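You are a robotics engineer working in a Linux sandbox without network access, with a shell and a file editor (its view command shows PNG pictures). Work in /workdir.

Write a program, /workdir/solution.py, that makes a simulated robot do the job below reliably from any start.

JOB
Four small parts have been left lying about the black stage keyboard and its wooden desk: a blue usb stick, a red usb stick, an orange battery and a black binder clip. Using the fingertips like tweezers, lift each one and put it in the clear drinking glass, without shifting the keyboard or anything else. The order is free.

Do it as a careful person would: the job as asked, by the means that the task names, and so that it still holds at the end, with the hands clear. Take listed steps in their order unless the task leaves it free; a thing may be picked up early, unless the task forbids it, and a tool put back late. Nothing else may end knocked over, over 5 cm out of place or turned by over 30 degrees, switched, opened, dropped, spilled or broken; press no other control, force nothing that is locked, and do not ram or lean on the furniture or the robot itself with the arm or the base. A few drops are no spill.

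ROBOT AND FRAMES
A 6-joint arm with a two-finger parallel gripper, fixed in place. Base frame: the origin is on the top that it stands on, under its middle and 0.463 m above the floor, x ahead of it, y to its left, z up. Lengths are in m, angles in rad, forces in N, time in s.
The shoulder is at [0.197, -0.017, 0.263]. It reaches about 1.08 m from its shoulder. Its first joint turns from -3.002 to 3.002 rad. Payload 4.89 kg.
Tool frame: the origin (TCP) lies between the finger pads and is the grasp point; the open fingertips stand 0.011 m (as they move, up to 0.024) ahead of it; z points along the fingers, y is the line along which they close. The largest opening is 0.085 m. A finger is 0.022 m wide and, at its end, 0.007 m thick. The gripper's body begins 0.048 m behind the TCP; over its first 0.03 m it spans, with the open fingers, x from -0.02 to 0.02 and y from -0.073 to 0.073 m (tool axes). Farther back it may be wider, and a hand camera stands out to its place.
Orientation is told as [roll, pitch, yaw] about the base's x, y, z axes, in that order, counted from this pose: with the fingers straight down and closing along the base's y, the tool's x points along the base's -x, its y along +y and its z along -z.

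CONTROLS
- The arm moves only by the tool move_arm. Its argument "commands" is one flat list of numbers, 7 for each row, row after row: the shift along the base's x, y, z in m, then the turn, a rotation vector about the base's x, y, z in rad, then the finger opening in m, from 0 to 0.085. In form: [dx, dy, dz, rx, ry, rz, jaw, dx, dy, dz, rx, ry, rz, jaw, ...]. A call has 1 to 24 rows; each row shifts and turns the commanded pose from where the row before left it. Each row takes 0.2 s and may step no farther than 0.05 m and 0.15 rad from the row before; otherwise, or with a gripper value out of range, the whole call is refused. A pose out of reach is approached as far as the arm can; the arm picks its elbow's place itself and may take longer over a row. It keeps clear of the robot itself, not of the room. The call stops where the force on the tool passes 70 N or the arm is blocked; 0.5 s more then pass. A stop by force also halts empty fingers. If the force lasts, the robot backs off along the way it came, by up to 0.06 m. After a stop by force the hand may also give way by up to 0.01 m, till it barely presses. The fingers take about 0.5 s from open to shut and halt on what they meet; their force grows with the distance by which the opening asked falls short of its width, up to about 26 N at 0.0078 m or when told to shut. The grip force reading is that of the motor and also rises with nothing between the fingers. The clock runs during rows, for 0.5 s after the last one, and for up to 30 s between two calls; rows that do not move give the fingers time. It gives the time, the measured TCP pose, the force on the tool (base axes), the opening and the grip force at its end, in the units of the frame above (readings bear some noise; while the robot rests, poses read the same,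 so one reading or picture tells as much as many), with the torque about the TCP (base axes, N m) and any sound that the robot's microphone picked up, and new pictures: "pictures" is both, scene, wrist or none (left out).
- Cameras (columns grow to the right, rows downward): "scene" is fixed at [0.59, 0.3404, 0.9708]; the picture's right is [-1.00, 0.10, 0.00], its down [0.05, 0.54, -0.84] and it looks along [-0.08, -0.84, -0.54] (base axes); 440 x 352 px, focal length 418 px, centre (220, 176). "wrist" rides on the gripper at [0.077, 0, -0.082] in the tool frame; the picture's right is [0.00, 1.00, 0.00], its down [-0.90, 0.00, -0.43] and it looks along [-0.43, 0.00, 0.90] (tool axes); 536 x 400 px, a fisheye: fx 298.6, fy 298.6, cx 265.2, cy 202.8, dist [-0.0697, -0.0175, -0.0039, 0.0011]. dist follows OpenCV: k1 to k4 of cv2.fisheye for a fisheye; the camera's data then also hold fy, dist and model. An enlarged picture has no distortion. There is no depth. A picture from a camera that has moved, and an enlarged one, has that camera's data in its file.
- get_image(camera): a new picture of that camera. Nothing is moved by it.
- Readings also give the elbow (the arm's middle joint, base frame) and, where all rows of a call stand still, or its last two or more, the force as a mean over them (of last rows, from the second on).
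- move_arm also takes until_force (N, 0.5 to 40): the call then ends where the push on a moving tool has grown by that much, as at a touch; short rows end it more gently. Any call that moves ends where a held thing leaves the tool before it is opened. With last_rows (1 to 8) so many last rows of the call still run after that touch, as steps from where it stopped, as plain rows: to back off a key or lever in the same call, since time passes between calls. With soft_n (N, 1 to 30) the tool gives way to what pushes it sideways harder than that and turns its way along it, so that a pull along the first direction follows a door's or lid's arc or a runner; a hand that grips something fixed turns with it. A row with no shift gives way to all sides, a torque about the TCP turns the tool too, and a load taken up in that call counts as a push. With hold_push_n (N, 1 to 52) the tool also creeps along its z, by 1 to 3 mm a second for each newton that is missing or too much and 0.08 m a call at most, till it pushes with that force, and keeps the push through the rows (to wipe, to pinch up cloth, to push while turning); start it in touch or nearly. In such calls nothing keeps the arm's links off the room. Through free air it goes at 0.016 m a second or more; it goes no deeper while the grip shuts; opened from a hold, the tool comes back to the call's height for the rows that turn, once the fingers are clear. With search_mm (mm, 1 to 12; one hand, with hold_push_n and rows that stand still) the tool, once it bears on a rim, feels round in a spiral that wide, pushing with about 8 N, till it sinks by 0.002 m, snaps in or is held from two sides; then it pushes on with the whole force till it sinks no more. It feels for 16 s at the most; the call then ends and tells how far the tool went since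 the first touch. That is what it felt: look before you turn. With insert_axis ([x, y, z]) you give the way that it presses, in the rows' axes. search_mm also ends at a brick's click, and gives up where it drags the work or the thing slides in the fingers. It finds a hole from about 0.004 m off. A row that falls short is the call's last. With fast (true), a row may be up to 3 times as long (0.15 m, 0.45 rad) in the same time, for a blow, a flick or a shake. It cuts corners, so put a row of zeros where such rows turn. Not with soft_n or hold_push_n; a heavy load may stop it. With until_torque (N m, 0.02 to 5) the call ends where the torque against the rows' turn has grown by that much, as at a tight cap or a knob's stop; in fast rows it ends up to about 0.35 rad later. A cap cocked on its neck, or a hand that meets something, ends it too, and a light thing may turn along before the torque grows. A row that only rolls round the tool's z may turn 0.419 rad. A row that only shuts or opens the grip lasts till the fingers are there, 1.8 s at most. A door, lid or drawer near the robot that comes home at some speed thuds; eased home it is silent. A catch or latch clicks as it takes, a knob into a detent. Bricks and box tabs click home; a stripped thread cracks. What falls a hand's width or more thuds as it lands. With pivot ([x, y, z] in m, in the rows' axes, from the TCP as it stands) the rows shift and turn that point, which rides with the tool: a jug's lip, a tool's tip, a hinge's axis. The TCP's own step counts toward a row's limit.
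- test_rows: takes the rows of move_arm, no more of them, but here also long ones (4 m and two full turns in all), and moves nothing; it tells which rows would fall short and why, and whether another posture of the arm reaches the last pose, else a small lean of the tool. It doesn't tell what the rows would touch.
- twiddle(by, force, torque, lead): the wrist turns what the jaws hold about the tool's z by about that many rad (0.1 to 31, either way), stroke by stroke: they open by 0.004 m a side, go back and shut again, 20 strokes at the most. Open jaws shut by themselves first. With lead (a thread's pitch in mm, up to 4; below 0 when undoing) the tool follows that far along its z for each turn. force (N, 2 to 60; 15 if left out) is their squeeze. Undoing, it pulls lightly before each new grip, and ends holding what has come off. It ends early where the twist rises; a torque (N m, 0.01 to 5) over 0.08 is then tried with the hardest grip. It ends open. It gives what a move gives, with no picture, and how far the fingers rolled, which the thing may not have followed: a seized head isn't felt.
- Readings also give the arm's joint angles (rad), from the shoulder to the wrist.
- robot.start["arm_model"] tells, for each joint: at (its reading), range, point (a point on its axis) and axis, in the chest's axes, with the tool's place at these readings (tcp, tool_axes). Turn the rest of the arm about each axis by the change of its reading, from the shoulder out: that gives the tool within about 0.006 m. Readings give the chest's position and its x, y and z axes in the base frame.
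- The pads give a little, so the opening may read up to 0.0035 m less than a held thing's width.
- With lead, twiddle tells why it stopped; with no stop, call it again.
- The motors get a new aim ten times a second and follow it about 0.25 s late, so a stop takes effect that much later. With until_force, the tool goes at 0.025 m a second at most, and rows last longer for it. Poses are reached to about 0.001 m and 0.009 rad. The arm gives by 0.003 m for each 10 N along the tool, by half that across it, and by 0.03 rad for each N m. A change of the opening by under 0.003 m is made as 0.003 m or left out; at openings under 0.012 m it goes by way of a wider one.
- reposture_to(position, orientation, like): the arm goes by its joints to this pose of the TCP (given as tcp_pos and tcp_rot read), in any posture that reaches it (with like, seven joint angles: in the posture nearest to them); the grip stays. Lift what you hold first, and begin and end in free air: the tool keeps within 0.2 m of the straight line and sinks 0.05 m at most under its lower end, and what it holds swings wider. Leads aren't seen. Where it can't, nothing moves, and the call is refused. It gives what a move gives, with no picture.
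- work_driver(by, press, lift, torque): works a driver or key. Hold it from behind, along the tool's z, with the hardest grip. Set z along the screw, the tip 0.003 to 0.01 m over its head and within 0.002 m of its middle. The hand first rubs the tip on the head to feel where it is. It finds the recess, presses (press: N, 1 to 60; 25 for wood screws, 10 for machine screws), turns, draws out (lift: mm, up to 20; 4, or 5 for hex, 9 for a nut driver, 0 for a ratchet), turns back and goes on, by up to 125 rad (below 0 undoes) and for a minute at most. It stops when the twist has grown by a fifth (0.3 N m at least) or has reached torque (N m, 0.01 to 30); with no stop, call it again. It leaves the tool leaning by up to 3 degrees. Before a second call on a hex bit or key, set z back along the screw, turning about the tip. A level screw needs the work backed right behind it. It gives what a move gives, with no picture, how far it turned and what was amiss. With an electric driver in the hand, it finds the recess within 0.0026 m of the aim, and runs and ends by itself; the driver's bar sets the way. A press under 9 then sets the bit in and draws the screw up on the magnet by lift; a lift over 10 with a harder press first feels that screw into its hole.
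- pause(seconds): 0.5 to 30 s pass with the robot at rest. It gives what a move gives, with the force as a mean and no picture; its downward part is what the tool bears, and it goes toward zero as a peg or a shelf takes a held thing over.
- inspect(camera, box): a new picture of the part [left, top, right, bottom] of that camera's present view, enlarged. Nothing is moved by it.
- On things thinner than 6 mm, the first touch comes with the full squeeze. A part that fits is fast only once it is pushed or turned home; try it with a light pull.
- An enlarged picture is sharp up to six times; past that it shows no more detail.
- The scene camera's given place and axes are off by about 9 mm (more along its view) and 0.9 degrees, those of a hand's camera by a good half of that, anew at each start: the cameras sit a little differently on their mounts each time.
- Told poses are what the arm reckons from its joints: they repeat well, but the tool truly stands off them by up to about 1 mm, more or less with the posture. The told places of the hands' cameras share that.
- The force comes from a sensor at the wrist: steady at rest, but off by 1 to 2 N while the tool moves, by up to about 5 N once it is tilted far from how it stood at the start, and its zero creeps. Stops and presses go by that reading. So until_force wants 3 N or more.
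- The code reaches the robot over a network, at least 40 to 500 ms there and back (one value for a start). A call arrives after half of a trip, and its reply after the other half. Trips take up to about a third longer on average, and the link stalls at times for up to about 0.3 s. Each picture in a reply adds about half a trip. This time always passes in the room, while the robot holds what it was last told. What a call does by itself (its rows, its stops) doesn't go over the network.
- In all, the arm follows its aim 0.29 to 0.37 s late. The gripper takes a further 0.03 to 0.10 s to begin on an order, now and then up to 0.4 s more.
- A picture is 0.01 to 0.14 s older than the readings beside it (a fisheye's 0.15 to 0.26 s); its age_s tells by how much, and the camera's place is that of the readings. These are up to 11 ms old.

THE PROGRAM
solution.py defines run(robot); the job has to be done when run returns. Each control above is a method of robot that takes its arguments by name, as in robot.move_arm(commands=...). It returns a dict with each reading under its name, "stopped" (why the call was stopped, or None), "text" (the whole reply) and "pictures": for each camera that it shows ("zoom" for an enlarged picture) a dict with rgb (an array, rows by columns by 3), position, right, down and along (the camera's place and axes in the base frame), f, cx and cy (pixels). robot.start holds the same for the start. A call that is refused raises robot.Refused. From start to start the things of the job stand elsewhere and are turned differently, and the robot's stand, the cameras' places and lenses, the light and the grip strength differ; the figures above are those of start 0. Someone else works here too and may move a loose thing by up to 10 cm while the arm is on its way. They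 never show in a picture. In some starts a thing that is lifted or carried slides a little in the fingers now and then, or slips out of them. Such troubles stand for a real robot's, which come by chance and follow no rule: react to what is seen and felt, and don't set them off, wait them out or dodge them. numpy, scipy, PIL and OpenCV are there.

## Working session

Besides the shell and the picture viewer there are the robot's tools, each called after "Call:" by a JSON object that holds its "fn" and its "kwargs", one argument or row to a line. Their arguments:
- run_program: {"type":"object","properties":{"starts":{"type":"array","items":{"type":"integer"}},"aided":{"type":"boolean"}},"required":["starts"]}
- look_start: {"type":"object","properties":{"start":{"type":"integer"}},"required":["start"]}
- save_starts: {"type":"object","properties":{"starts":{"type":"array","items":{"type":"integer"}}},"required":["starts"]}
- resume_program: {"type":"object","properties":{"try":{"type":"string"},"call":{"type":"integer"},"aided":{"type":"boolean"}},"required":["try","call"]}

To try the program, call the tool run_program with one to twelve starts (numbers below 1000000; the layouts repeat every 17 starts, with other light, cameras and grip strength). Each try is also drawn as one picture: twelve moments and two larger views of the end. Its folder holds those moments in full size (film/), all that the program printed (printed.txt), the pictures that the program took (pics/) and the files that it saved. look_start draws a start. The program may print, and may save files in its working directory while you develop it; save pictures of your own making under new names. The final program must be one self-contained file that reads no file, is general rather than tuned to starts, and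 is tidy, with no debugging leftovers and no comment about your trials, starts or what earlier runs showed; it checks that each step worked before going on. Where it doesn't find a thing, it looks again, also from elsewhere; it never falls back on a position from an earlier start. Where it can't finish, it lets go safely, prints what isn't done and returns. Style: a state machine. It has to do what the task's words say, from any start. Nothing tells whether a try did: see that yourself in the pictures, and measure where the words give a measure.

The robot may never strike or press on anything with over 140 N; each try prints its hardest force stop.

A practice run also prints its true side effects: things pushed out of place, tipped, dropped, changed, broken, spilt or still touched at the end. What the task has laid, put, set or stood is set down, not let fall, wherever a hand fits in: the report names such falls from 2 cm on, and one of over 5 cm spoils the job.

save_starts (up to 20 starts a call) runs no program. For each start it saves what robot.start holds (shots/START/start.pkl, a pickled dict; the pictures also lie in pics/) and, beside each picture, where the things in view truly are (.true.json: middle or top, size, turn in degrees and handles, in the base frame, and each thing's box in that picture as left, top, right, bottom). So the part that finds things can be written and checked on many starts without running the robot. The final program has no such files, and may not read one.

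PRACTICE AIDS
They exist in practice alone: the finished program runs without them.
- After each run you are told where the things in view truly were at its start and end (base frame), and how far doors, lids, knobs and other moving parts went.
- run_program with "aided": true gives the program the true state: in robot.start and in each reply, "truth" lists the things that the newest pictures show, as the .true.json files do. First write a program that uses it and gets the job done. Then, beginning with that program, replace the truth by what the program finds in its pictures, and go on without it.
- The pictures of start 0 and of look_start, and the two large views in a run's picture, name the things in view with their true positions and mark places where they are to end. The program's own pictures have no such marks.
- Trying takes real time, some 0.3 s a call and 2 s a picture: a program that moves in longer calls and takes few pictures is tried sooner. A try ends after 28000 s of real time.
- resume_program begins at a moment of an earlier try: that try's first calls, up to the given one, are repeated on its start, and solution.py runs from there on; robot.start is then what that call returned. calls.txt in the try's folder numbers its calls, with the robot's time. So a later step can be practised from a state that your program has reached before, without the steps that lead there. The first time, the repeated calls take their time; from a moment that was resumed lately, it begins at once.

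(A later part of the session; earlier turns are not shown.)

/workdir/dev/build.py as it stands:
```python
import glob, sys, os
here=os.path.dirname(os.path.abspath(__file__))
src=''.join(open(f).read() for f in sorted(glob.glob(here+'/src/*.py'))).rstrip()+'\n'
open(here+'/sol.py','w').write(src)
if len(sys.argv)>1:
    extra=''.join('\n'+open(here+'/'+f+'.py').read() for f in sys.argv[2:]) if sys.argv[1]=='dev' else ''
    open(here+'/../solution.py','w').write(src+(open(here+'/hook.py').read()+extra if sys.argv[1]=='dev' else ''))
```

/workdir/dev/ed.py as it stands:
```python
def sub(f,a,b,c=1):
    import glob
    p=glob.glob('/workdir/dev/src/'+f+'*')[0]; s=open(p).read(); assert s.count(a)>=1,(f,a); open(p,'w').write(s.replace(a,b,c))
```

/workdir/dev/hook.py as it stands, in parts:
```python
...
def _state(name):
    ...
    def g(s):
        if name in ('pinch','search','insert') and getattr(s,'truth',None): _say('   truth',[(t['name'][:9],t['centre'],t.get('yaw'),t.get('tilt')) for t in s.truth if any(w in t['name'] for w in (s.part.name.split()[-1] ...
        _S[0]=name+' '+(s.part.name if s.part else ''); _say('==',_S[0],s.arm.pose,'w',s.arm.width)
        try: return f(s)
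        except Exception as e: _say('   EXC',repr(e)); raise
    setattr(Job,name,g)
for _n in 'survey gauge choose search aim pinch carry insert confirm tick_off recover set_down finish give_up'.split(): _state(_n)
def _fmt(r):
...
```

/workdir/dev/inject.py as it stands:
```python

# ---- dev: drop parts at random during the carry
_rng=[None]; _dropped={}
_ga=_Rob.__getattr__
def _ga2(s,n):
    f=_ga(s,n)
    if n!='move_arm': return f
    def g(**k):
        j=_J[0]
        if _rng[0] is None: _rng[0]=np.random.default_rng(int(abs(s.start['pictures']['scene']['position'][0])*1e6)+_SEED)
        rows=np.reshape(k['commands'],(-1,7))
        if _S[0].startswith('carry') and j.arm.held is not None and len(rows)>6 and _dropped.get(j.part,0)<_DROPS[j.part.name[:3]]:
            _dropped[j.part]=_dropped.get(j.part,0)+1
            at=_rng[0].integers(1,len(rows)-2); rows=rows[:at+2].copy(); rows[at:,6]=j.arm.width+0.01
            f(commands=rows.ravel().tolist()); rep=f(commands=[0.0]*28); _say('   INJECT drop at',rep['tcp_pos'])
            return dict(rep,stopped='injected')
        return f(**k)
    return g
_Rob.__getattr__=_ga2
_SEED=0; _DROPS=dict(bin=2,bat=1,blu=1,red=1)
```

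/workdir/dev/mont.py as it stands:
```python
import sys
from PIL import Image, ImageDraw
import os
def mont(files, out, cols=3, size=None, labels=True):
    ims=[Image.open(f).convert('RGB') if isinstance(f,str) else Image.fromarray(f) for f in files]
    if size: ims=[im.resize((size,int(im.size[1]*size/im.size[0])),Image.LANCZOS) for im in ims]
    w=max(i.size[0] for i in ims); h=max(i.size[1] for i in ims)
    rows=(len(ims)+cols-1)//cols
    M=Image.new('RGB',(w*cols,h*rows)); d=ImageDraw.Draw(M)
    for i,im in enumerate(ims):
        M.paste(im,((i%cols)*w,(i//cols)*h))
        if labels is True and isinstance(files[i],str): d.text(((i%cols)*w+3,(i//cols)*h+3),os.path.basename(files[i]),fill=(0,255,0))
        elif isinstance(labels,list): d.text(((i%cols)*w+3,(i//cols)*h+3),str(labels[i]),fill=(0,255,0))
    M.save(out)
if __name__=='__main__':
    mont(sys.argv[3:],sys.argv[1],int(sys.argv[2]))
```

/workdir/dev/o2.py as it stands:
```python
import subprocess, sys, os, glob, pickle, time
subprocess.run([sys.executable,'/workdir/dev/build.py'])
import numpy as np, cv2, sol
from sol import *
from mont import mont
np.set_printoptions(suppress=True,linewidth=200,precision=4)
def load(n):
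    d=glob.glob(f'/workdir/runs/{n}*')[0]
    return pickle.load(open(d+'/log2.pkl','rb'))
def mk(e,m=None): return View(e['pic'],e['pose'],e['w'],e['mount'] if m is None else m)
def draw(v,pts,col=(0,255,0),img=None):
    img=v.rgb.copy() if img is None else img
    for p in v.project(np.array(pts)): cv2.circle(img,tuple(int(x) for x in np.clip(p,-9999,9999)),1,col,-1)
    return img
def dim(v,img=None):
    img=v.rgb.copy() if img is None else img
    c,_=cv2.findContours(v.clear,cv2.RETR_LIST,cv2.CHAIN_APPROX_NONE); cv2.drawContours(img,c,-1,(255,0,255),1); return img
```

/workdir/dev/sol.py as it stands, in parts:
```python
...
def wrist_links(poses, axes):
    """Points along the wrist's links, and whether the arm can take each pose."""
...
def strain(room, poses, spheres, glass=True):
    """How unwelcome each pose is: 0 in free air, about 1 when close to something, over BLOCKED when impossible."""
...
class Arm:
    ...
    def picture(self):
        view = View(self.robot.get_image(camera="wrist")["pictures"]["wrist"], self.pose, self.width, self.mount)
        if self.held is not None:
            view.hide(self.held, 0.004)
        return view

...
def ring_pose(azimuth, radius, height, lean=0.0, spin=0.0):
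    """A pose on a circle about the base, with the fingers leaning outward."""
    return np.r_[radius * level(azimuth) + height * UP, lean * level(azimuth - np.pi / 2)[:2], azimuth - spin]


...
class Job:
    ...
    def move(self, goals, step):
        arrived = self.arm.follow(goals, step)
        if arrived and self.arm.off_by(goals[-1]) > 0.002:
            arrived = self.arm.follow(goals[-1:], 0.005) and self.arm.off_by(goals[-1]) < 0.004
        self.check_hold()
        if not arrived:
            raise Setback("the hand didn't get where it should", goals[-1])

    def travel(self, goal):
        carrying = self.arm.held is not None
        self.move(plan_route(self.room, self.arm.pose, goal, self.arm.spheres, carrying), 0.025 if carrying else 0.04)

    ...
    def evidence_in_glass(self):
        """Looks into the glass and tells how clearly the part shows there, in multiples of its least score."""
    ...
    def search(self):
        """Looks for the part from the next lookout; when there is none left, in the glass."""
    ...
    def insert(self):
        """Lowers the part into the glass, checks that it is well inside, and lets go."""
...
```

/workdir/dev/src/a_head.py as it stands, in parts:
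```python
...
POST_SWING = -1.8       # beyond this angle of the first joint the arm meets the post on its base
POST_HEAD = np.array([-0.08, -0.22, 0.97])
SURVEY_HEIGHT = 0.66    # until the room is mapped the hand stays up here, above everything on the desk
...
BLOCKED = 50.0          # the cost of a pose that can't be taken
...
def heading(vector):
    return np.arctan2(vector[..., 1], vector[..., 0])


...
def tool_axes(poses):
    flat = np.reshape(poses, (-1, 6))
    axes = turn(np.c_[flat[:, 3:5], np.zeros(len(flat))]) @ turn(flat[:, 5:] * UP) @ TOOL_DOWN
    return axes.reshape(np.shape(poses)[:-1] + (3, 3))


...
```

```bash
cd /workdir/dev; python - <<'E'
from ed import sub
sub('e','''        return self.tick_off if self.evidence_in_glass() > self.LIKELY else self.confirm
''','''        return self.confirm

    def confirm(self):
        """Looks into the glass for the part that was let go there."""
        return self.tick_off if self.evidence_in_glass() > self.LIKELY else self.review
''')
sub('e','''    def confirm(self):
        """Looks into the glass for a missing part;''','''    def review(self):
        """Looks into the glass for a missing part;''')
sub('e','''        if not task.lookouts:
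            return self.confirm''','''        if not task.lookouts:
            return self.review''')
sub('e','looked for by confirm and search','looked for by review and search')
sub('e','''        goals, self.way_out = self.way_out, []
        if goals:
            self.move(goals, 0.015)
''','''        goals, self.way_out = self.way_out, self.way_out[-1:]
        if goals:
            self.move(goals, 0.015)
        self.way_out = []
''')
sub('e','''            self.travel(ring_pose(each, 0.62 + 0.06 * (count % 2), SURVEY_HEIGHT + 0.07, 0.44, 2.9))
            views.append(arm.picture())
''','''            pose = ring_pose(each, 0.62 + 0.06 * (count % 2), SURVEY_HEIGHT + 0.07, 0.44, 2.9)
            if strain(self.room, pose, arm.spheres) < BLOCKED:
                self.travel(pose)
                views.append(arm.picture())
''')
E
sed -i "s/insert confirm tick_off/insert confirm review tick_off/; s/('pinch','search','insert')/('pinch','review')/" hook.py
python - <<'E'
import os; os.chdir('/workdir/dev'); import sys; sys.path.insert(0,'.')
from o2 import *
for z,r,az in [(.66,.36,-.9),(.66,.39,-1.0),(.66,.42,-1.1),(.66,.45,-1.2),(.66,.48,-1.3),(.66,.51,-1.55),(.76,.36,-.95),(.76,.42,-1.1),(.76,.45,-1.25),(.76,.48,-1.4),(.55,.42,-1.4),(.55,.48,-1.6)]:
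    p=ring_pose(az,r,z); l,f=wrist_links(p,tool_axes(p)); print(z,r,az,l[3],np.linalg.norm(l[3]-POST_HEAD).round(3),heading(l[3]-[.06,0,0]).round(2))
for r in (.62,.68):
  for az in (-1.1,-1.2,-1.3):
    p=ring_pose(az,r,.73,.44,2.9); l,f=wrist_links(p,tool_axes(p)); print('survey',r,az,l[3],np.linalg.norm(l[3]-POST_HEAD).round(3),heading(l[3]-[.06,0,0]).round(2),f)
for run in ('015_start28','015_start27','015_start31'):
    print([round(float(heading(e['pose'])),2) for e in load(run)['log'] if e['tag'].startswith('survey') and 'dist' in e['pic']])
E
```

```text
0.66 0.36 -0.9 [ 0.0802 -0.1963  0.902 ] 0.176 -1.47
0.66 0.39 -1.0 [ 0.0719 -0.235   0.902 ] 0.167 -1.52
0.66 0.42 -1.1 [ 0.0575 -0.2731  0.902 ] 0.162 -1.58
0.66 0.45 -1.2 [ 0.0369 -0.3097  0.902 ] 0.162 -1.65
0.66 0.48 -1.3 [ 0.0101 -0.3443  0.902 ] 0.168 -1.71
0.66 0.51 -1.55 [-0.0794 -0.369   0.902 ] 0.164 -1.93
0.76 0.36 -0.95 [ 0.0704 -0.1999  1.002 ] 0.155 -1.52
0.76 0.42 -1.1 [ 0.0575 -0.2731  1.002 ] 0.151 -1.58
0.76 0.45 -1.25 [ 0.0213 -0.3113  1.002 ] 0.14 -1.69
0.76 0.48 -1.4 [-0.0246 -0.3439  1.002 ] 0.139 -1.81
0.55 0.42 -1.4 [-0.0268 -0.2786  0.792 ] 0.195 -1.87
0.55 0.48 -1.6 [-0.0937 -0.3328  0.792 ] 0.211 -2.0
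survey 0.62 -1.1 [ 0.0931 -0.381   0.9089] 0.244 -1.48 True
survey 0.62 -1.2 [ 0.0546 -0.3883  0.909 ] 0.224 -1.58 True
survey 0.62 -1.3 [ 0.0155 -0.3919  0.9089] 0.206 -1.68 True
survey 0.68 -1.1 [ 0.1171 -0.4407  0.9084] 0.302 -1.44 True
survey 0.68 -1.2 [ 0.0726 -0.4501  0.9084] 0.283 -1.54 True
survey 0.68 -1.3 [ 0.0272 -0.4551  0.9084] 0.266 -1.64 True
[-1.03, -0.78, -0.54, -0.29, -0.24, -0.38, -0.52, -0.66, -0.8, -0.94, -1.01, -0.99, -0.82, -0.48]
[-1.15, -0.9, -0.65, -0.4, -0.3, -0.44, -0.58, -0.72, -0.86, -1.0, -1.19, -0.88, -0.71, -0.57]
[-1.51, -1.26, -1.01, -0.76, -0.56, -0.7, -0.84, -0.98, -1.01, -0.97, -0.84, -0.52]
```

```bash
cd /workdir/dev; python - <<'E'
from ed import sub
sub('e','max(azimuth - 0.75, POST_SWING + 0.45), azimuth + 0.5, 0.25)','max(azimuth - 0.7, POST_SWING + 0.45), azimuth + 0.75, 0.25)')
E
sed -i 's/^_SEED=0.*/_SEED=1; _DROPS=dict(bin=1,bat=3,blu=3,red=3)/' inject.py
cat > story.py <<'E'
# compact story of each run: states, setbacks, grasp kinds
import sys,glob,re,os
for d in sorted(sum((glob.glob(f'/workdir/runs/{a}*') for a in sys.argv[1:]),[])):
    if not os.path.exists(d+'/trace.txt'): continue
    out=[]; last=''; n=0; g=''
    for l in open(d+'/trace.txt'):
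        c=re.match(r'\[[\d.]+ c(\d+)',l); c=c[1] if c else ''
        if '== search' in l: n+=1
        elif '== aim' in l or '== tick_off' in l or '== review' in l:
            if n: out.append(f's{n}'); n=0
            p=l.split('== ')[1].split()[1][:3]
            if p!=last: out.append('\n   '+p.upper()+':'); last=p
            if 'tick' in l: out.append('OK')
        elif 'plan_grasp' in l: g=l
        elif '== pinch' in l:
            v=[float(x) for x in g.split('[')[2].split(']')[0].split()]; w,o,k=re.search(r'w ([\d.]+) open ([\d.]+) cost ([\d.]+)',g).groups()
            out.append(f"P({v[0]:.2f},{v[1]:.2f},{v[2]:.2f} l{(v[3]**2+v[4]**2)**.5:.1f}"+(f" w{w[3:]}/{o[3:]}" if float(k)>0 or w=='0.008' else '')+')')
        elif 'INJECT' in l: out.append('drop')
        elif 'EXC' in l:
            m=l.split('(',1)[1]
            if 'slipped' in m:
                if out and out[-1]!='drop': out.append(f'<SLIP c{c}>')
            else: out.append('<'+re.sub(r'the |binder clip|battery|blue USB stick|red USB stick|["\'),]|array.*','',m).strip()[:28]+f' c{c}>')
        elif '== set_down' in l: out.append('setdown')
        elif 'Traceback' in l: out.append('CRASH')
        elif 'heard' in l and 'thud' not in l: out.append('<'+l.split('heard:')[1].strip()+f' c{c}>')
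    print(os.path.basename(d),' '.join(out))
E
python build.py dev inject
```

```text
(no output)
```

Call:
{"fn": "run_program", "kwargs": {
  "starts": [24,26,28,31,32,33],
  "aided": true
}}

```text
start 24: the program ran to its end; ended at 1400 s after 888 calls; force stops 0; side effects: binder clip on the floor; picture: runs/018_start24/film.png
truly, at the start (base frame, m): usb stick middle [0.673, -0.346, 0.419], turned 135.0 degrees; drinking glass middle [0.454, -0.468, 0.345], turned -98.0 degrees; usb stick middle [0.79, -0.264, 0.401], turned 131.0 degrees; rechargeable battery middle [0.438, -0.721, 0.309], turned 135.0 degrees; binder clip middle [0.329, -0.582, 0.31], turned 55.0 degrees
truly, at the end (base frame, m): usb stick middle [0.512, -0.521, 0.306], turned 100.0 degrees; drinking glass middle [0.452, -0.469, 0.345], turned -101.0 degrees; usb stick middle [0.453, -0.457, 0.324], turned 158.0 degrees; rechargeable battery middle [0.457, -0.469, 0.317], turned 171.0 degrees; binder clip middle [0.333, -0.513, -0.461], turned 71.0 degrees; white master button middle [0.592, -0.544, 0.552], slid to -0.0 (shut 0.0, open 0.002); keyboard power switch middle [0.605, -0.363, 0.424], turned to 11.0 degrees (shut -11.0, open 11.0); channel seven treble knob middle [0.617, -0.566, 0.559], turned to 135.0 degrees (shut 0.0, open 270.0); channel seven bass knob middle [0.638, -0.547, 0.552], turned to 195.0 degrees (shut 0.0, open 270.0); controller play button middle [0.665, -0.477, 0.526], slid to -0.0 (shut 0.0, open 0.002); channel seven pan knob middle [0.658, -0.528, 0.544], turned to 135.0 degrees (shut 0.0, open 270.0); controller stop button middle [0.68, -0.463, 0.52], slid to -0.0 (shut 0.0, open 0.002); channel six treble knob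 middle [0.636, -0.587, 0.559], turned to 165.0 degrees (shut 0.0, open 270.0); channel seven fader middle [0.676, -0.512, 0.536], slid to 0.06 (shut 0.0, open 0.06); controller record button middle [0.694, -0.45, 0.515], slid to -0.0 (shut 0.0, open 0.002); channel six bass knob middle [0.656, -0.568, 0.552], turned to 225.0 degrees (shut 0.0, open 270.0)
truly, parts that move: white master button slides from 0 (shut) to 2 (open) mm: -0 at the start, -0 to -0 on the way, -0 at the end; channel seven treble knob turns from 0 (shut) to 270 (open) degrees: 135 at the start, 135 to 135 on the way, 135 at the end; channel seven bass knob turns from 0 (shut) to 270 (open) degrees: 195 at the start, 195 to 195 on the way, 195 at the end; channel six treble knob turns from 0 (shut) to 270 (open) degrees: 165 at the start, 165 to 165 on the way, 165 at the end; channel seven pan knob turns from 0 (shut) to 270 (open) degrees: 135 at the start, 135 to 135 on the way, 135 at the end; keyboard power switch turns from -11 (shut) to 11 (open) degrees: 11 at the start, 11 to 11 on the way, 11 at the end; controller play button slides from 0 (shut) to 2 (open) mm: -0 at the start, -0 to -0 on the way, -0 at the end; channel six bass knob turns from 0 (shut) to 270 (open) degrees: 225 at the start, 225 to 225 on the way, 225 at the end
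pinch: the binder clip has been moved
carry: the binder clip slipped out of the fingers
aim: the binder clip isn't where it was thought to be
aim: the binder clip isn't where it was thought to be
carry: the battery slipped out of the fingers
carry: the battery slipped out of the fingers
carry: the battery slipped out of the fingers
carry: the blue USB stick slipped out of the fingers
carry: the blue USB stick slipped out of the fingers
aim: the blue USB stick isn't where it was thought to be
aim: the blue USB stick isn't where it was thought to be
carry: the red USB stick slipped out of the fingers
pinch: the fingers didn't close on the red USB stick as they should
pinch: the fingers didn't close on the red USB stick as they should
pinch: the fingers didn't close on the red USB stick as they should
aim: the binder clip isn't where it was thought to be
aim: the binder clip isn't where it was thought to be
aim: the binder clip isn't where it was thought to be
aim: the binder clip isn't where it was thought to be
aim: the blue USB stick can't be measured
aim: the blue USB stick can't be measured
pinch: the blue USB stick has been moved
pinch: the blue USB stick has been moved
aim: the red USB stick can't be measured
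pinch: the fingers didn't close on the red USB stick as they should
pinch: the fingers didn't close on the red USB stick as they should
pinch: the fingers didn't close on the red USB stick as they should
pinch: the fingers didn't close on the blue USB stick as they should
aim: the blue USB stick can't be measured
aim: the blue USB stick can't be measured
aim: the blue USB stick can't be measured
carry: the red USB stick slipped out of the fingers
pinch: the fingers didn't close on the red USB stick as they should
carry: the red USB stick slipped out of the fingers
aim: the blue USB stick can't be measured
aim: the blue USB stick can't be measured
aim: the blue USB stick can't be measured
aim: the blue USB stick can't be measured
binder clip: NOT FOUND
battery: in the glass
blue USB stick: NOT DONE
red USB stick: in the glass

start 26: the program ran to its end; ended at 833 s after 511 calls; force stops 0; side effects: binder clip on the floor; picture: runs/018_start26/film.png
truly, at the start (base frame, m): usb stick middle [0.673, -0.275, 0.419], turned 135.0 degrees; drinking glass middle [0.402, -0.503, 0.345], turned 166.0 degrees; usb stick middle [0.79, -0.194, 0.401], turned 131.0 degrees; rechargeable battery middle [0.438, -0.651, 0.309], turned 135.0 degrees; binder clip middle [0.28, -0.532, 0.31], turned 134.0 degrees
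truly, at the end (base frame, m): usb stick middle [0.387, -0.488, 0.328], turned 25.0 degrees; drinking glass middle [0.402, -0.503, 0.345], turned 166.0 degrees; usb stick middle [0.4, -0.51, 0.322], turned -37.0 degrees; rechargeable battery middle [0.413, -0.495, 0.317], turned -47.0 degrees; binder clip middle [0.054, -1.009, -0.455], turned -125.0 degrees; channel seven treble knob middle [0.617, -0.496, 0.559], turned to 135.0 degrees (shut 0.0, open 270.0); channel seven bass knob middle [0.638, -0.477, 0.552], turned to 195.0 degrees (shut 0.0, open 270.0); channel six treble knob middle [0.636, -0.516, 0.559], turned to 165.0 degrees (shut 0.0, open 270.0); channel seven pan knob middle [0.658, -0.458, 0.544], turned to 135.0 degrees (shut 0.0, open 270.0); channel six bass knob middle [0.656, -0.497, 0.552], turned to 225.0 degrees (shut 0.0, open 270.0); controller play button middle [0.665, -0.407, 0.526], slid to -0.0 (shut 0.0, open 0.002); channel five treble knob middle [0.654, -0.536, 0.559], turned to 195.0 degrees (shut 0.0, open 270.0); keyboard power switch middle [0.605, -0.293, 0.424], turned to 11.0 degrees (shut -11.0, open 11.0); channel seven fader middle [0.676, -0.442, 0.536], slid to 0.06 (shut 0.0, open 0.06); channel six pan knob middle [0.677, -0.478, 0.544], turned to 135.0 degrees (shut 0.0, open 270.0); controller stop button middle [0.68, -0.393, 0.52], slid to -0.0 (shut 0.0, open 0.002)
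truly, parts that move: channel seven treble knob turns from 0 (shut) to 270 (open) degrees: 135 at the start, 135 to 135 on the way, 135 at the end; channel seven bass knob turns from 0 (shut) to 270 (open) degrees: 195 at the start, 195 to 195 on the way, 195 at the end; channel six treble knob turns from 0 (shut) to 270 (open) degrees: 165 at the start, 165 to 165 on the way, 165 at the end; channel seven pan knob turns from 0 (shut) to 270 (open) degrees: 135 at the start, 135 to 135 on the way, 135 at the end; channel six bass knob turns from 0 (shut) to 270 (open) degrees: 225 at the start, 225 to 225 on the way, 225 at the end; channel five treble knob turns from 0 (shut) to 270 (open) degrees: 195 at the start, 195 to 195 on the way, 195 at the end; channel seven fader slides from 0 (shut) to 60 (open) mm: 60 at the start, 60 to 60 on the way, 60 at the end; channel six pan knob turns from 0 (shut) to 270 (open) degrees: 135 at the start, 135 to 135 on the way, 135 at the end
carry: the binder clip slipped out of the fingers
aim: the binder clip isn't where it was thought to be
aim: the binder clip isn't where it was thought to be
aim: the binder clip isn't where it was thought to be
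carry: the battery slipped out of the fingers
carry: the battery slipped out of the fingers
carry: the blue USB stick slipped out of the fingers
aim: no room for the hand at the blue USB stick
aim: no room for the hand at the blue USB stick
aim: no room for the hand at the blue USB stick
pinch: the red USB stick slipped out of the fingers
carry: the red USB stick slipped out of the fingers
carry: the red USB stick slipped out of the fingers
carry: the red USB stick slipped out of the fingers
aim: the binder clip isn't where it was thought to be
aim: the binder clip isn't where it was thought to be
aim: the binder clip isn't where it was thought to be
aim: the blue USB stick can't be measured
aim: no room for the hand at the blue USB stick
carry: the blue USB stick slipped out of the fingers
carry: the blue USB stick slipped out of the fingers
binder clip: UNSURE, let go over the glass but not seen since
battery: in the glass
blue USB stick: in the glass
red USB stick: in the glass

start 28: the program ran to its end; ended at 477 s after 250 calls; force stops 0; side effects: none; picture: runs/018_start28/film.png
truly, at the start (base frame, m): usb stick middle [0.673, -0.275, 0.419], turned 135.0 degrees; drinking glass middle [0.42, -0.427, 0.345], turned -88.0 degrees; usb stick middle [0.79, -0.194, 0.401], turned 131.0 degrees; rechargeable battery middle [0.438, -0.651, 0.309], turned 135.0 degrees; binder clip middle [0.33, -0.537, 0.31], turned -51.0 degrees; white master button middle [0.592, -0.473, 0.552], slid to -0.0 (shut 0.0, open 0.002)
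truly, at the end (base frame, m): usb stick middle [0.427, -0.437, 0.321], turned 34.0 degrees; drinking glass middle [0.42, -0.427, 0.345], turned -88.0 degrees; usb stick middle [0.405, -0.417, 0.332], turned 111.0 degrees; rechargeable battery middle [0.435, -0.418, 0.322], turned 122.0 degrees; binder clip middle [0.42, -0.422, 0.318], turned -65.0 degrees; white master button middle [0.592, -0.473, 0.552], slid to -0.0 (shut 0.0, open 0.002); channel seven treble knob middle [0.617, -0.496, 0.559], turned to 135.0 degrees (shut 0.0, open 270.0); channel seven bass knob middle [0.638, -0.477, 0.552], turned to 195.0 degrees (shut 0.0, open 270.0); channel six treble knob middle [0.636, -0.516, 0.559], turned to 165.0 degrees (shut 0.0, open 270.0); channel seven pan knob middle [0.658, -0.458, 0.544], turned to 135.0 degrees (shut 0.0, open 270.0); keyboard power switch middle [0.605, -0.293, 0.424], turned to 11.0 degrees (shut -11.0, open 11.0); channel six bass knob middle [0.656, -0.497, 0.552], turned to 225.0 degrees (shut 0.0, open 270.0); channel seven fader middle [0.676, -0.442, 0.536], slid to 0.06 (shut 0.0, open 0.06); channel six pan knob middle [0.677, -0.478, 0.544], turned to 135.0 degrees (shut 0.0, open 270.0); channel five treble knob middle [0.654, -0.536, 0.559], turned to 195.0 degrees (shut 0.0, open 270.0); controller record button middle [0.694, -0.379, 0.515], slid to -0.0 (shut 0.0, open 0.002)
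truly, parts that move: white master button slides from 0 (shut) to 2 (open) mm: -0 at the start, -0 to -0 on the way, -0 at the end; channel seven treble knob turns from 0 (shut) to 270 (open) degrees: 135 at the start, 135 to 135 on the way, 135 at the end; channel seven bass knob turns from 0 (shut) to 270 (open) degrees: 195 at the start, 195 to 195 on the way, 195 at the end; channel six treble knob turns from 0 (shut) to 270 (open) degrees: 165 at the start, 165 to 165 on the way, 165 at the end; channel seven pan knob turns from 0 (shut) to 270 (open) degrees: 135 at the start, 135 to 135 on the way, 135 at the end; channel six bass knob turns from 0 (shut) to 270 (open) degrees: 225 at the start, 225 to 225 on the way, 225 at the end; channel five treble knob turns from 0 (shut) to 270 (open) degrees: 195 at the start, 195 to 195 on the way, 195 at the end; channel seven fader slides from 0 (shut) to 60 (open) mm: 60 at the start, 60 to 60 on the way, 60 at the end
carry: the binder clip slipped out of the fingers
carry: the battery slipped out of the fingers
carry: the battery slipped out of the fingers
carry: the battery slipped out of the fingers
carry: the blue USB stick slipped out of the fingers
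carry: the red USB stick slipped out of the fingers
carry: the red USB stick slipped out of the fingers
binder clip: in the glass
battery: in the glass
blue USB stick: in the glass
red USB stick: in the glass

start 31: the program ran to its end; ended at 900 s after 499 calls; force stops 0; side effects: stick on the floor; picture: runs/018_start31/film.png
truly, at the start (base frame, m): usb stick middle [0.673, -0.275, 0.419], turned 135.0 degrees; drinking glass middle [0.535, -0.358, 0.345], turned 149.0 degrees; usb stick middle [0.79, -0.194, 0.401], turned 131.0 degrees; rechargeable battery middle [0.438, -0.651, 0.309], turned 135.0 degrees; binder clip middle [0.301, -0.544, 0.31], turned 58.0 degrees; keyboard power switch middle [0.605, -0.293, 0.424], turned to 11.0 degrees (shut -11.0, open 11.0); channel seven treble knob middle [0.617, -0.496, 0.559], turned to 135.0 degrees (shut 0.0, open 270.0)
truly, at the end (base frame, m): usb stick middle [0.455, -0.423, 0.323], turned -19.0 degrees; drinking glass middle [0.472, -0.432, 0.345], turned 144.0 degrees; usb stick middle [0.385, -0.122, -0.459], turned 127.0 degrees; rechargeable battery middle [0.467, -0.441, 0.325], turned -159.0 degrees; binder clip middle [0.472, -0.433, 0.318], turned 114.0 degrees; channel seven treble knob middle [0.617, -0.496, 0.559], turned to 135.0 degrees (shut 0.0, open 270.0); channel seven bass knob middle [0.638, -0.477, 0.552], turned to 195.0 degrees (shut 0.0, open 270.0); keyboard power switch middle [0.605, -0.293, 0.424], turned to 11.0 degrees (shut -11.0, open 11.0); channel seven pan knob middle [0.658, -0.458, 0.544], turned to 135.0 degrees (shut 0.0, open 270.0); channel six bass knob middle [0.656, -0.497, 0.552], turned to 225.0 degrees (shut 0.0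, open 270.0); channel seven fader middle [0.676, -0.442, 0.536], slid to 0.06 (shut 0.0, open 0.06); channel six pan knob middle [0.677, -0.478, 0.544], turned to 135.0 degrees (shut 0.0, open 270.0); channel five treble knob middle [0.654, -0.536, 0.559], turned to 195.0 degrees (shut 0.0, open 270.0); channel six fader middle [0.694, -0.462, 0.536], slid to 0.06 (shut 0.0, open 0.06); channel five bass knob middle [0.675, -0.517, 0.552], turned to 135.0 degrees (shut 0.0, open 270.0); channel five pan knob middle [0.695, -0.498, 0.544], turned to 135.0 degrees (shut 0.0, open 270.0)
truly, parts that move: keyboard power switch turns from -11 (shut) to 11 (open) degrees: 11 at the start, 11 to 11 on the way, 11 at the end; channel seven treble knob turns from 0 (shut) to 270 (open) degrees: 135 at the start, 135 to 135 on the way, 135 at the end; channel seven bass knob turns from 0 (shut) to 270 (open) degrees: 195 at the start, 195 to 195 on the way, 195 at the end; channel seven pan knob turns from 0 (shut) to 270 (open) degrees: 135 at the start, 135 to 135 on the way, 135 at the end; channel six bass knob turns from 0 (shut) to 270 (open) degrees: 225 at the start, 225 to 225 on the way, 225 at the end; channel five treble knob turns from 0 (shut) to 270 (open) degrees: 195 at the start, 195 to 195 on the way, 195 at the end; channel seven fader slides from 0 (shut) to 60 (open) mm: 60 at the start, 60 to 60 on the way, 60 at the end; channel six pan knob turns from 0 (shut) to 270 (open) degrees: 135 at the start, 135 to 135 on the way, 135 at the end
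carry: the binder clip slipped out of the fingers
carry: the battery slipped out of the fingers
carry: the battery slipped out of the fingers
carry: the battery slipped out of the fingers
carry: the blue USB stick slipped out of the fingers
carry: the blue USB stick slipped out of the fingers
carry: the blue USB stick slipped out of the fingers
carry: the red USB stick slipped out of the fingers
carry: the red USB stick slipped out of the fingers
binder clip: in the glass
battery: in the glass
blue USB stick: in the glass
red USB stick: NOT FOUND

start 32: the program ran to its end; ended at 1367 s after 659 calls; force stops 0; side effects: cell on the floor; stick on the floor; picture: runs/018_start32/film.png
truly, at the start (base frame, m): usb stick middle [0.673, -0.275, 0.419], turned 135.0 degrees; drinking glass middle [0.499, -0.39, 0.345], turned -14.0 degrees; usb stick middle [0.79, -0.194, 0.401], turned 131.0 degrees; rechargeable battery middle [0.438, -0.651, 0.309], turned 135.0 degrees; binder clip middle [0.291, -0.536, 0.31], turned -101.0 degrees
truly, at the end (base frame, m): drinking glass middle [0.5, -0.387, 0.345], turned -12.0 degrees; usb stick middle [0.586, -0.396, 0.306], turned -48.0 degrees; binder clip middle [0.498, -0.385, 0.318], turned -14.0 degrees; keyboard power switch middle [0.605, -0.293, 0.424], turned to 11.0 degrees (shut -11.0, open 11.0); channel seven treble knob middle [0.617, -0.496, 0.559], turned to 135.0 degrees (shut 0.0, open 270.0); controller play button middle [0.665, -0.407, 0.526], slid to -0.0 (shut 0.0, open 0.002); channel seven bass knob middle [0.638, -0.477, 0.552], turned to 195.0 degrees (shut 0.0, open 270.0); channel seven pan knob middle [0.658, -0.458, 0.544], turned to 135.0 degrees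 (shut 0.0, open 270.0); controller stop button middle [0.68, -0.393, 0.52], slid to -0.0 (shut 0.0, open 0.002); channel seven fader middle [0.676, -0.442, 0.536], slid to 0.06 (shut 0.0, open 0.06); channel six treble knob middle [0.636, -0.516, 0.559], turned to 165.0 degrees (shut 0.0, open 270.0); controller record button middle [0.694, -0.379, 0.515], slid to -0.0 (shut 0.0, open 0.002); channel six bass knob middle [0.656, -0.497, 0.552], turned to 225.0 degrees (shut 0.0, open 270.0); channel six pan knob middle [0.677, -0.478, 0.544], turned to 135.0 degrees (shut 0.0, open 270.0); channel six fader middle [0.694, -0.462, 0.536], slid to 0.06 (shut 0.0, open 0.06); channel five treble knob middle [0.654, -0.536, 0.559], turned to 195.0 degrees (shut 0.0, open 270.0)
truly, parts that move: channel seven treble knob turns from 0 (shut) to 270 (open) degrees: 135 at the start, 135 to 135 on the way, 135 at the end; channel seven bass knob turns from 0 (shut) to 270 (open) degrees: 195 at the start, 195 to 195 on the way, 195 at the end; channel six treble knob turns from 0 (shut) to 270 (open) degrees: 165 at the start, 165 to 165 on the way, 165 at the end; channel seven pan knob turns from 0 (shut) to 270 (open) degrees: 135 at the start, 135 to 135 on the way, 135 at the end; channel six bass knob turns from 0 (shut) to 270 (open) degrees: 225 at the start, 225 to 225 on the way, 225 at the end; channel five treble knob turns from 0 (shut) to 270 (open) degrees: 195 at the start, 195 to 195 on the way, 195 at the end; controller play button slides from 0 (shut) to 2 (open) mm: -0 at the start, -0 to -0 on the way, -0 at the end; channel seven fader slides from 0 (shut) to 60 (open) mm: 60 at the start, 60 to 60 on the way, 60 at the end
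carry: the binder clip slipped out of the fingers
carry: the battery slipped out of the fingers
carry: the battery slipped out of the fingers
carry: the battery slipped out of the fingers
pinch: the battery slipped out of the fingers
carry: the blue USB stick slipped out of the fingers
aim: no room for the hand at the blue USB stick
carry: the red USB stick slipped out of the fingers
aim: no room for the hand at the red USB stick
aim: no room for the hand at the red USB stick
aim: no room for the hand at the red USB stick
aim: the battery isn't where it was thought to be
aim: no room for the hand at the battery
aim: the battery isn't where it was thought to be
aim: the battery isn't where it was thought to be
pinch: the red USB stick has been moved
aim: no room for the hand at the red USB stick
pinch: something is in the way of the hand
aim: no room for the hand at the red USB stick
aim: the battery isn't where it was thought to be
aim: the battery isn't where it was thought to be
aim: the battery isn't where it was thought to be
aim: the battery isn't where it was thought to be
aim: no room for the hand at the red USB stick
aim: no room for the hand at the red USB stick
aim: no room for the hand at the red USB stick
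aim: no room for the hand at the red USB stick
aim: the battery isn't where it was thought to be
aim: the battery isn't where it was thought to be
aim: the battery isn't where it was thought to be
aim: the battery isn't where it was thought to be
aim: the red USB stick isn't where it was thought to be
aim: no room for the hand at the red USB stick
aim: no room for the hand at the red USB stick
aim: no room for the hand at the red USB stick
binder clip: in the glass
battery: NOT DONE
blue USB stick: UNSURE, let go over the glass but not seen since
red USB stick: NOT DONE

start 33: the program ran to its end; ended at 1114 s after 567 calls; force stops 0; side effects: cell on the floor; stick on the floor; stick was dropped, not set down; picture: runs/018_start33/film.png
truly, at the start (base frame, m): usb stick middle [0.673, -0.275, 0.419], turned 135.0 degrees; drinking glass middle [0.491, -0.429, 0.345], turned -28.0 degrees; usb stick middle [0.79, -0.194, 0.401], turned 131.0 degrees; rechargeable battery middle [0.438, -0.651, 0.309], turned 135.0 degrees; binder clip middle [0.35, -0.506, 0.31], turned -6.0 degrees; keyboard power switch middle [0.605, -0.293, 0.424], turned to 11.0 degrees (shut -11.0, open 11.0); channel seven treble knob middle [0.617, -0.496, 0.559], turned to 135.0 degrees (shut 0.0, open 270.0)
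truly, at the end (base frame, m): usb stick middle [0.51, -0.425, 0.314], turned -171.0 degrees; drinking glass middle [0.491, -0.427, 0.345], turned -28.0 degrees; usb stick middle [0.549, -0.237, -0.459], turned 16.0 degrees; binder clip middle [0.483, -0.427, 0.318], turned 9.0 degrees; channel seven treble knob middle [0.617, -0.496, 0.559], turned to 135.0 degrees (shut 0.0, open 270.0); channel seven bass knob middle [0.638, -0.477, 0.552], turned to 195.0 degrees (shut 0.0, open 270.0); keyboard power switch middle [0.605, -0.293, 0.424], turned to 11.0 degrees (shut -11.0, open 11.0); controller play button middle [0.665, -0.407, 0.526], slid to -0.0 (shut 0.0, open 0.002); channel seven pan knob middle [0.658, -0.458, 0.544], turned to 135.0 degrees (shut 0.0, open 270.0); channel six treble knob middle [0.636, -0.516, 0.559], turned to 165.0 degrees (shut 0.0, open 270.0); channel six bass knob middle [0.656, -0.497, 0.552], turned to 225.0 degrees (shut 0.0, open 270.0); channel six pan knob middle [0.677, -0.478, 0.544], turned to 135.0 degrees (shut 0.0, open 270.0); channel five treble knob middle [0.654, -0.536, 0.559], turned to 195.0 degrees (shut 0.0, open 270.0); channel five bass knob middle [0.675, -0.517, 0.552], turned to 135.0 degrees (shut 0.0, open 270.0); channel five pan knob middle [0.695, -0.498, 0.544], turned to 135.0 degrees (shut 0.0, open 270.0); channel four treble knob middle [0.673, -0.556, 0.559], turned to 225.0 degrees (shut 0.0, open 270.0)
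truly, parts that move: keyboard power switch turns from -11 (shut) to 11 (open) degrees: 11 at the start, 11 to 11 on the way, 11 at the end; channel seven treble knob turns from 0 (shut) to 270 (open) degrees: 135 at the start, 135 to 135 on the way, 135 at the end; channel seven bass knob turns from 0 (shut) to 270 (open) degrees: 195 at the start, 195 to 195 on the way, 195 at the end; channel six treble knob turns from 0 (shut) to 270 (open) degrees: 165 at the start, 165 to 165 on the way, 165 at the end; channel seven pan knob turns from 0 (shut) to 270 (open) degrees: 135 at the start, 135 to 135 on the way, 135 at the end; channel six bass knob turns from 0 (shut) to 270 (open) degrees: 225 at the start, 225 to 225 on the way, 225 at the end; channel five treble knob turns from 0 (shut) to 270 (open) degrees: 195 at the start, 195 to 195 on the way, 195 at the end; channel six pan knob turns from 0 (shut) to 270 (open) degrees: 135 at the start, 135 to 135 on the way, 135 at the end
carry: the binder clip slipped out of the fingers
pinch: the binder clip has been moved
carry: the battery slipped out of the fingers
carry: the battery slipped out of the fingers
aim: the battery isn't where it was thought to be
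aim: the battery isn't where it was thought to be
carry: no room for the hand at the glass
carry: no room for the hand at the glass
carry: no room for the hand at the glass
carry: no room for the hand at the glass
carry: the red USB stick slipped out of the fingers
aim: the battery isn't where it was thought to be
aim: the battery isn't where it was thought to be
aim: the battery isn't where it was thought to be
aim: the battery isn't where it was thought to be
carry: the blue USB stick slipped out of the fingers
carry: the blue USB stick slipped out of the fingers
aim: the battery isn't where it was thought to be
aim: the battery isn't where it was thought to be
aim: the battery isn't where it was thought to be
aim: the battery isn't where it was thought to be
aim: the battery isn't where it was thought to be
aim: the battery isn't where it was thought to be
aim: the battery isn't where it was thought to be
aim: the battery isn't where it was thought to be
binder clip: in the glass
battery: NOT DONE
blue USB stick: in the glass
red USB stick: NOT FOUND
```

```bash
cd /workdir/dev; python story.py 018
```

```text
018_start24 
   BIN: P(0.34,-0.59,0.33 l0.0) <has been moved c53> s1 s1 P(0.41,-0.56,0.33 l0.3) drop s1 s6 <isnt where it was thought to c103> s3 s2 <isnt where it was thought to c126> 
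   BAT: P(0.44,-0.72,0.33 l0.1) drop s1 s1 P(0.43,-0.64,0.33 l0.0) drop s1 s1 P(0.42,-0.58,0.33 l0.1) drop s1 s1 P(0.41,-0.57,0.33 l0.1 w14/28) OK 
   BLU: OK P(0.67,-0.34,0.44 l0.1) drop s1 OK s1 OK P(0.66,-0.35,0.44 l0.1) drop s1 OK s1 OK <isnt where it was thought to c268> OK <isnt where it was thought to c274> 
   RED: OK P(0.79,-0.27,0.42 l0.1) drop s1 OK s1 OK P(0.70,-0.31,0.42 l0.0) <click c310> <fingers didnt close on  as t c314> OK P(0.70,-0.31,0.42 l0.0) <click c327> <fingers didnt close on  as t c332> OK P(0.70,-0.31,0.43 l0.4) <click c345> <click c349> <fingers didnt close on  as t c350> s1 
   BIN: <isnt where it was thought to c361> s3 <isnt where it was thought to c378> s2 <isnt where it was thought to c392> s1 s2 <isnt where it was thought to c408> s1 
   BLU: OK <cant be measured c429> s1 OK s1 OK <cant be measured c453> s1 OK s1 OK P(0.51,-0.48,0.33 l0.3 w18/41) <has been moved c481> s1 OK s1 OK P(0.52,-0.48,0.33 l0.3 w18/53) <has been moved c499> 
   RED: OK <cant be measured c518> s1 OK s1 OK P(0.71,-0.31,0.43 l0.5 w18/41) <click c538> <fingers didnt close on  as t c538> OK P(0.71,-0.31,0.42 l0.1 w18/32) <click c551> <click c555> <fingers didnt close on  as t c556> OK P(0.70,-0.31,0.43 l0.4) <click c569> <click, click c573> <fingers didnt close on  as t c574> s7 
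   BIN: s1 
   BLU: OK s1 OK P(0.52,-0.48,0.33 l0.2 w18/53) <fingers didnt close on  as t c628> OK <cant be measured c648> s1 OK s1 OK <cant be measured c672> s1 OK s1 OK <cant be measured c696> 
   RED: OK P(0.67,-0.29,0.42 l0.3) drop s1 OK s1 OK P(0.69,-0.39,0.44 l0.3 w18/53) <fingers didnt close on  as t c738> OK P(0.65,-0.39,0.45 l0.4 w18/41) drop s1 OK s1 OK P(0.54,-0.47,0.33 l0.1) OK s1 
   BLU: OK s1 OK <cant be measured c815> s1 OK s1 OK <cant be measured c839> s1 OK s1 OK <cant be measured c863> s1 OK s1 OK <cant be measured c887>
018_start26 
   BIN: P(0.28,-0.53,0.33 l0.0) drop s1 s5 <isnt where it was thought to c87> s5 s2 <isnt where it was thought to c121> <isnt where it was thought to c127> 
   BAT: P(0.44,-0.65,0.33 l0.0) drop s1 s1 P(0.44,-0.58,0.33 l0.1) drop s1 OK 
   BLU: OK P(0.67,-0.27,0.44 l0.1) drop s1 OK s1 OK <no room for hand at c198> s1 OK s1 OK <no room for hand at c223> s1 OK s1 OK <no room for hand at c235> 
   RED: OK P(0.79,-0.20,0.42 l0.0) <SLIP c249> s1 OK s1 OK P(0.80,-0.20,0.42 l0.0) drop s1 OK s1 OK P(0.66,-0.28,0.45 l0.2) drop s1 OK s1 OK P(0.50,-0.47,0.33 l0.1 w18/32) drop s1 
   BIN: <isnt where it was thought to c328> s7 s5 <isnt where it was thought to c372> <isnt where it was thought to c379> s5 s1 
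   BLU: OK s1 OK <cant be measured c420> s1 OK s1 OK <no room for hand at c433> s1 OK s1 OK P(0.59,-0.41,0.34 l0.4 w08/41) drop s1 OK s1 OK P(0.49,-0.39,0.33 l0.0) drop s1 
   RED: OK OK s1 
   BLU: OK OK
018_start28 
   BIN: P(0.32,-0.54,0.33 l0.0) drop s1 s1 P(0.35,-0.53,0.33 l0.0) OK 
   BAT: P(0.44,-0.65,0.33 l0.0) drop s1 s1 P(0.45,-0.57,0.33 l0.0 w14/28) drop s1 s1 P(0.46,-0.54,0.33 l0.1 w14/28) drop s1 s1 P(0.44,-0.50,0.33 l0.1) OK 
   BLU: OK P(0.67,-0.27,0.44 l0.1) drop s1 OK OK 
   RED: OK P(0.79,-0.20,0.43 l0.0) drop s1 OK s1 OK P(0.55,-0.38,0.33 l0.1) drop s1 OK OK
018_start31 
   BIN: P(0.31,-0.55,0.33 l0.0) drop s1 s1 P(0.36,-0.51,0.33 l0.0) OK 
   BAT: P(0.44,-0.65,0.33 l0.0) drop s1 s1 P(0.43,-0.51,0.33 l0.3) drop s1 s1 P(0.42,-0.48,0.33 l0.6 w14/28) drop s1 s1 P(0.42,-0.48,0.33 l0.6 w14/28) OK 
   BLU: OK P(0.68,-0.27,0.44 l0.3) drop s1 OK s1 OK P(0.67,-0.31,0.44 l0.3 w54/68) setdown OK P(0.35,-0.54,0.33 l0.1) drop s1 OK s1 OK P(0.37,-0.51,0.33 l0.0) drop s1 OK s1 OK P(0.42,-0.48,0.33 l0.1 w18/32) OK 
   RED: OK P(0.79,-0.20,0.42 l0.0) drop s1 OK s1 OK P(0.76,-0.23,0.43 l0.1) drop s1 OK s16 OK s16 OK s16 OK
018_start32 
   BIN: P(0.28,-0.53,0.33 l0.0) drop s1 s1 P(0.41,-0.54,0.33 l0.0 w32/46) OK 
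   BAT: P(0.44,-0.65,0.33 l0.0) drop s1 s1 P(0.44,-0.46,0.33 l0.2) drop s1 s1 P(0.46,-0.57,0.33 l0.1 w14/28) drop s1 s1 P(0.44,-0.45,0.33 l0.1) <SLIP c172> 
   BLU: OK P(0.67,-0.27,0.44 l0.1) drop s1 OK s15 OK s6 OK <no room for hand at c257> s9 OK s15 OK 
   RED: OK P(0.79,-0.20,0.42 l0.0) drop s1 OK s1 OK <no room for hand at c367> s1 OK s1 OK <no room for hand at c381> s1 OK s1 OK <no room for hand at c394> s1 
   BAT: s1 <isnt where it was thought to c406> s1 <no room for hand at c409> s4 <isnt where it was thought to c427> s2 <isnt where it was thought to c439> s1 
   RED: OK s1 OK P(0.58,-0.38,0.33 l0.3 w18/53) <has been moved c456> s1 OK s1 OK <no room for hand at c470> s1 OK s1 OK P(0.57,-0.41,0.33 l0.7 w18/32) <something is in way of hand c499> OK <no room for hand at c507> 
   BAT: <isnt where it was thought to c513> s3 <isnt where it was thought to c528> <isnt where it was thought to c534> s1 <isnt where it was thought to c543> s1 
   RED: OK s1 OK <no room for hand at c556> s1 OK s1 OK <no room for hand at c569> s1 OK s1 OK <no room for hand at c584> s1 OK s1 OK <no room for hand at c596> s1 
   BAT: <isnt where it was thought to c605> <isnt where it was thought to c611> s1 <isnt where it was thought to c620> s1 <isnt where it was thought to c629> s1 
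   RED: OK s1 OK <isnt where it was thought to c641> s1 OK <no room for hand at c644> s1 OK <no room for hand at c648> s1 OK <no room for hand at c658>
018_start33 
   BIN: P(0.35,-0.51,0.33 l0.0) drop s1 s1 P(0.40,-0.50,0.33 l0.0 w32/46) <has been moved c78> s1 s1 P(0.47,-0.53,0.33 l0.0) OK 
   BAT: P(0.44,-0.65,0.33 l0.0) drop s1 s1 P(0.43,-0.48,0.33 l0.3 w14/28) drop s1 s1 <isnt where it was thought to c161> <isnt where it was thought to c168> 
   BLU: OK P(0.67,-0.27,0.44 l0.3) <no room for hand at glass c182> <no room for hand at glass c182> setdown OK P(0.36,-0.51,0.33 l0.0) <no room for hand at glass c205> <no room for hand at glass c205> setdown 
   RED: OK P(0.79,-0.19,0.42 l0.0) drop s1 OK s16 OK s16 OK s16 OK s2 
   BAT: <isnt where it was thought to c406> <isnt where it was thought to c412> s1 <isnt where it was thought to c421> <isnt where it was thought to c427> 
   BLU: OK P(0.35,-0.51,0.33 l0.0) drop s1 OK s1 OK P(0.44,-0.47,0.33 l0.4 w18/41) drop s1 OK OK s1 
   BAT: <isnt where it was thought to c479> s1 <isnt where it was thought to c488> s3 <isnt where it was thought to c504> <isnt where it was thought to c510> s6 <isnt where it was thought to c535> s1 s2 <isnt where it was thought to c551> <isnt where it was thought to c557> s1 <isnt where it was thought to c566>
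```

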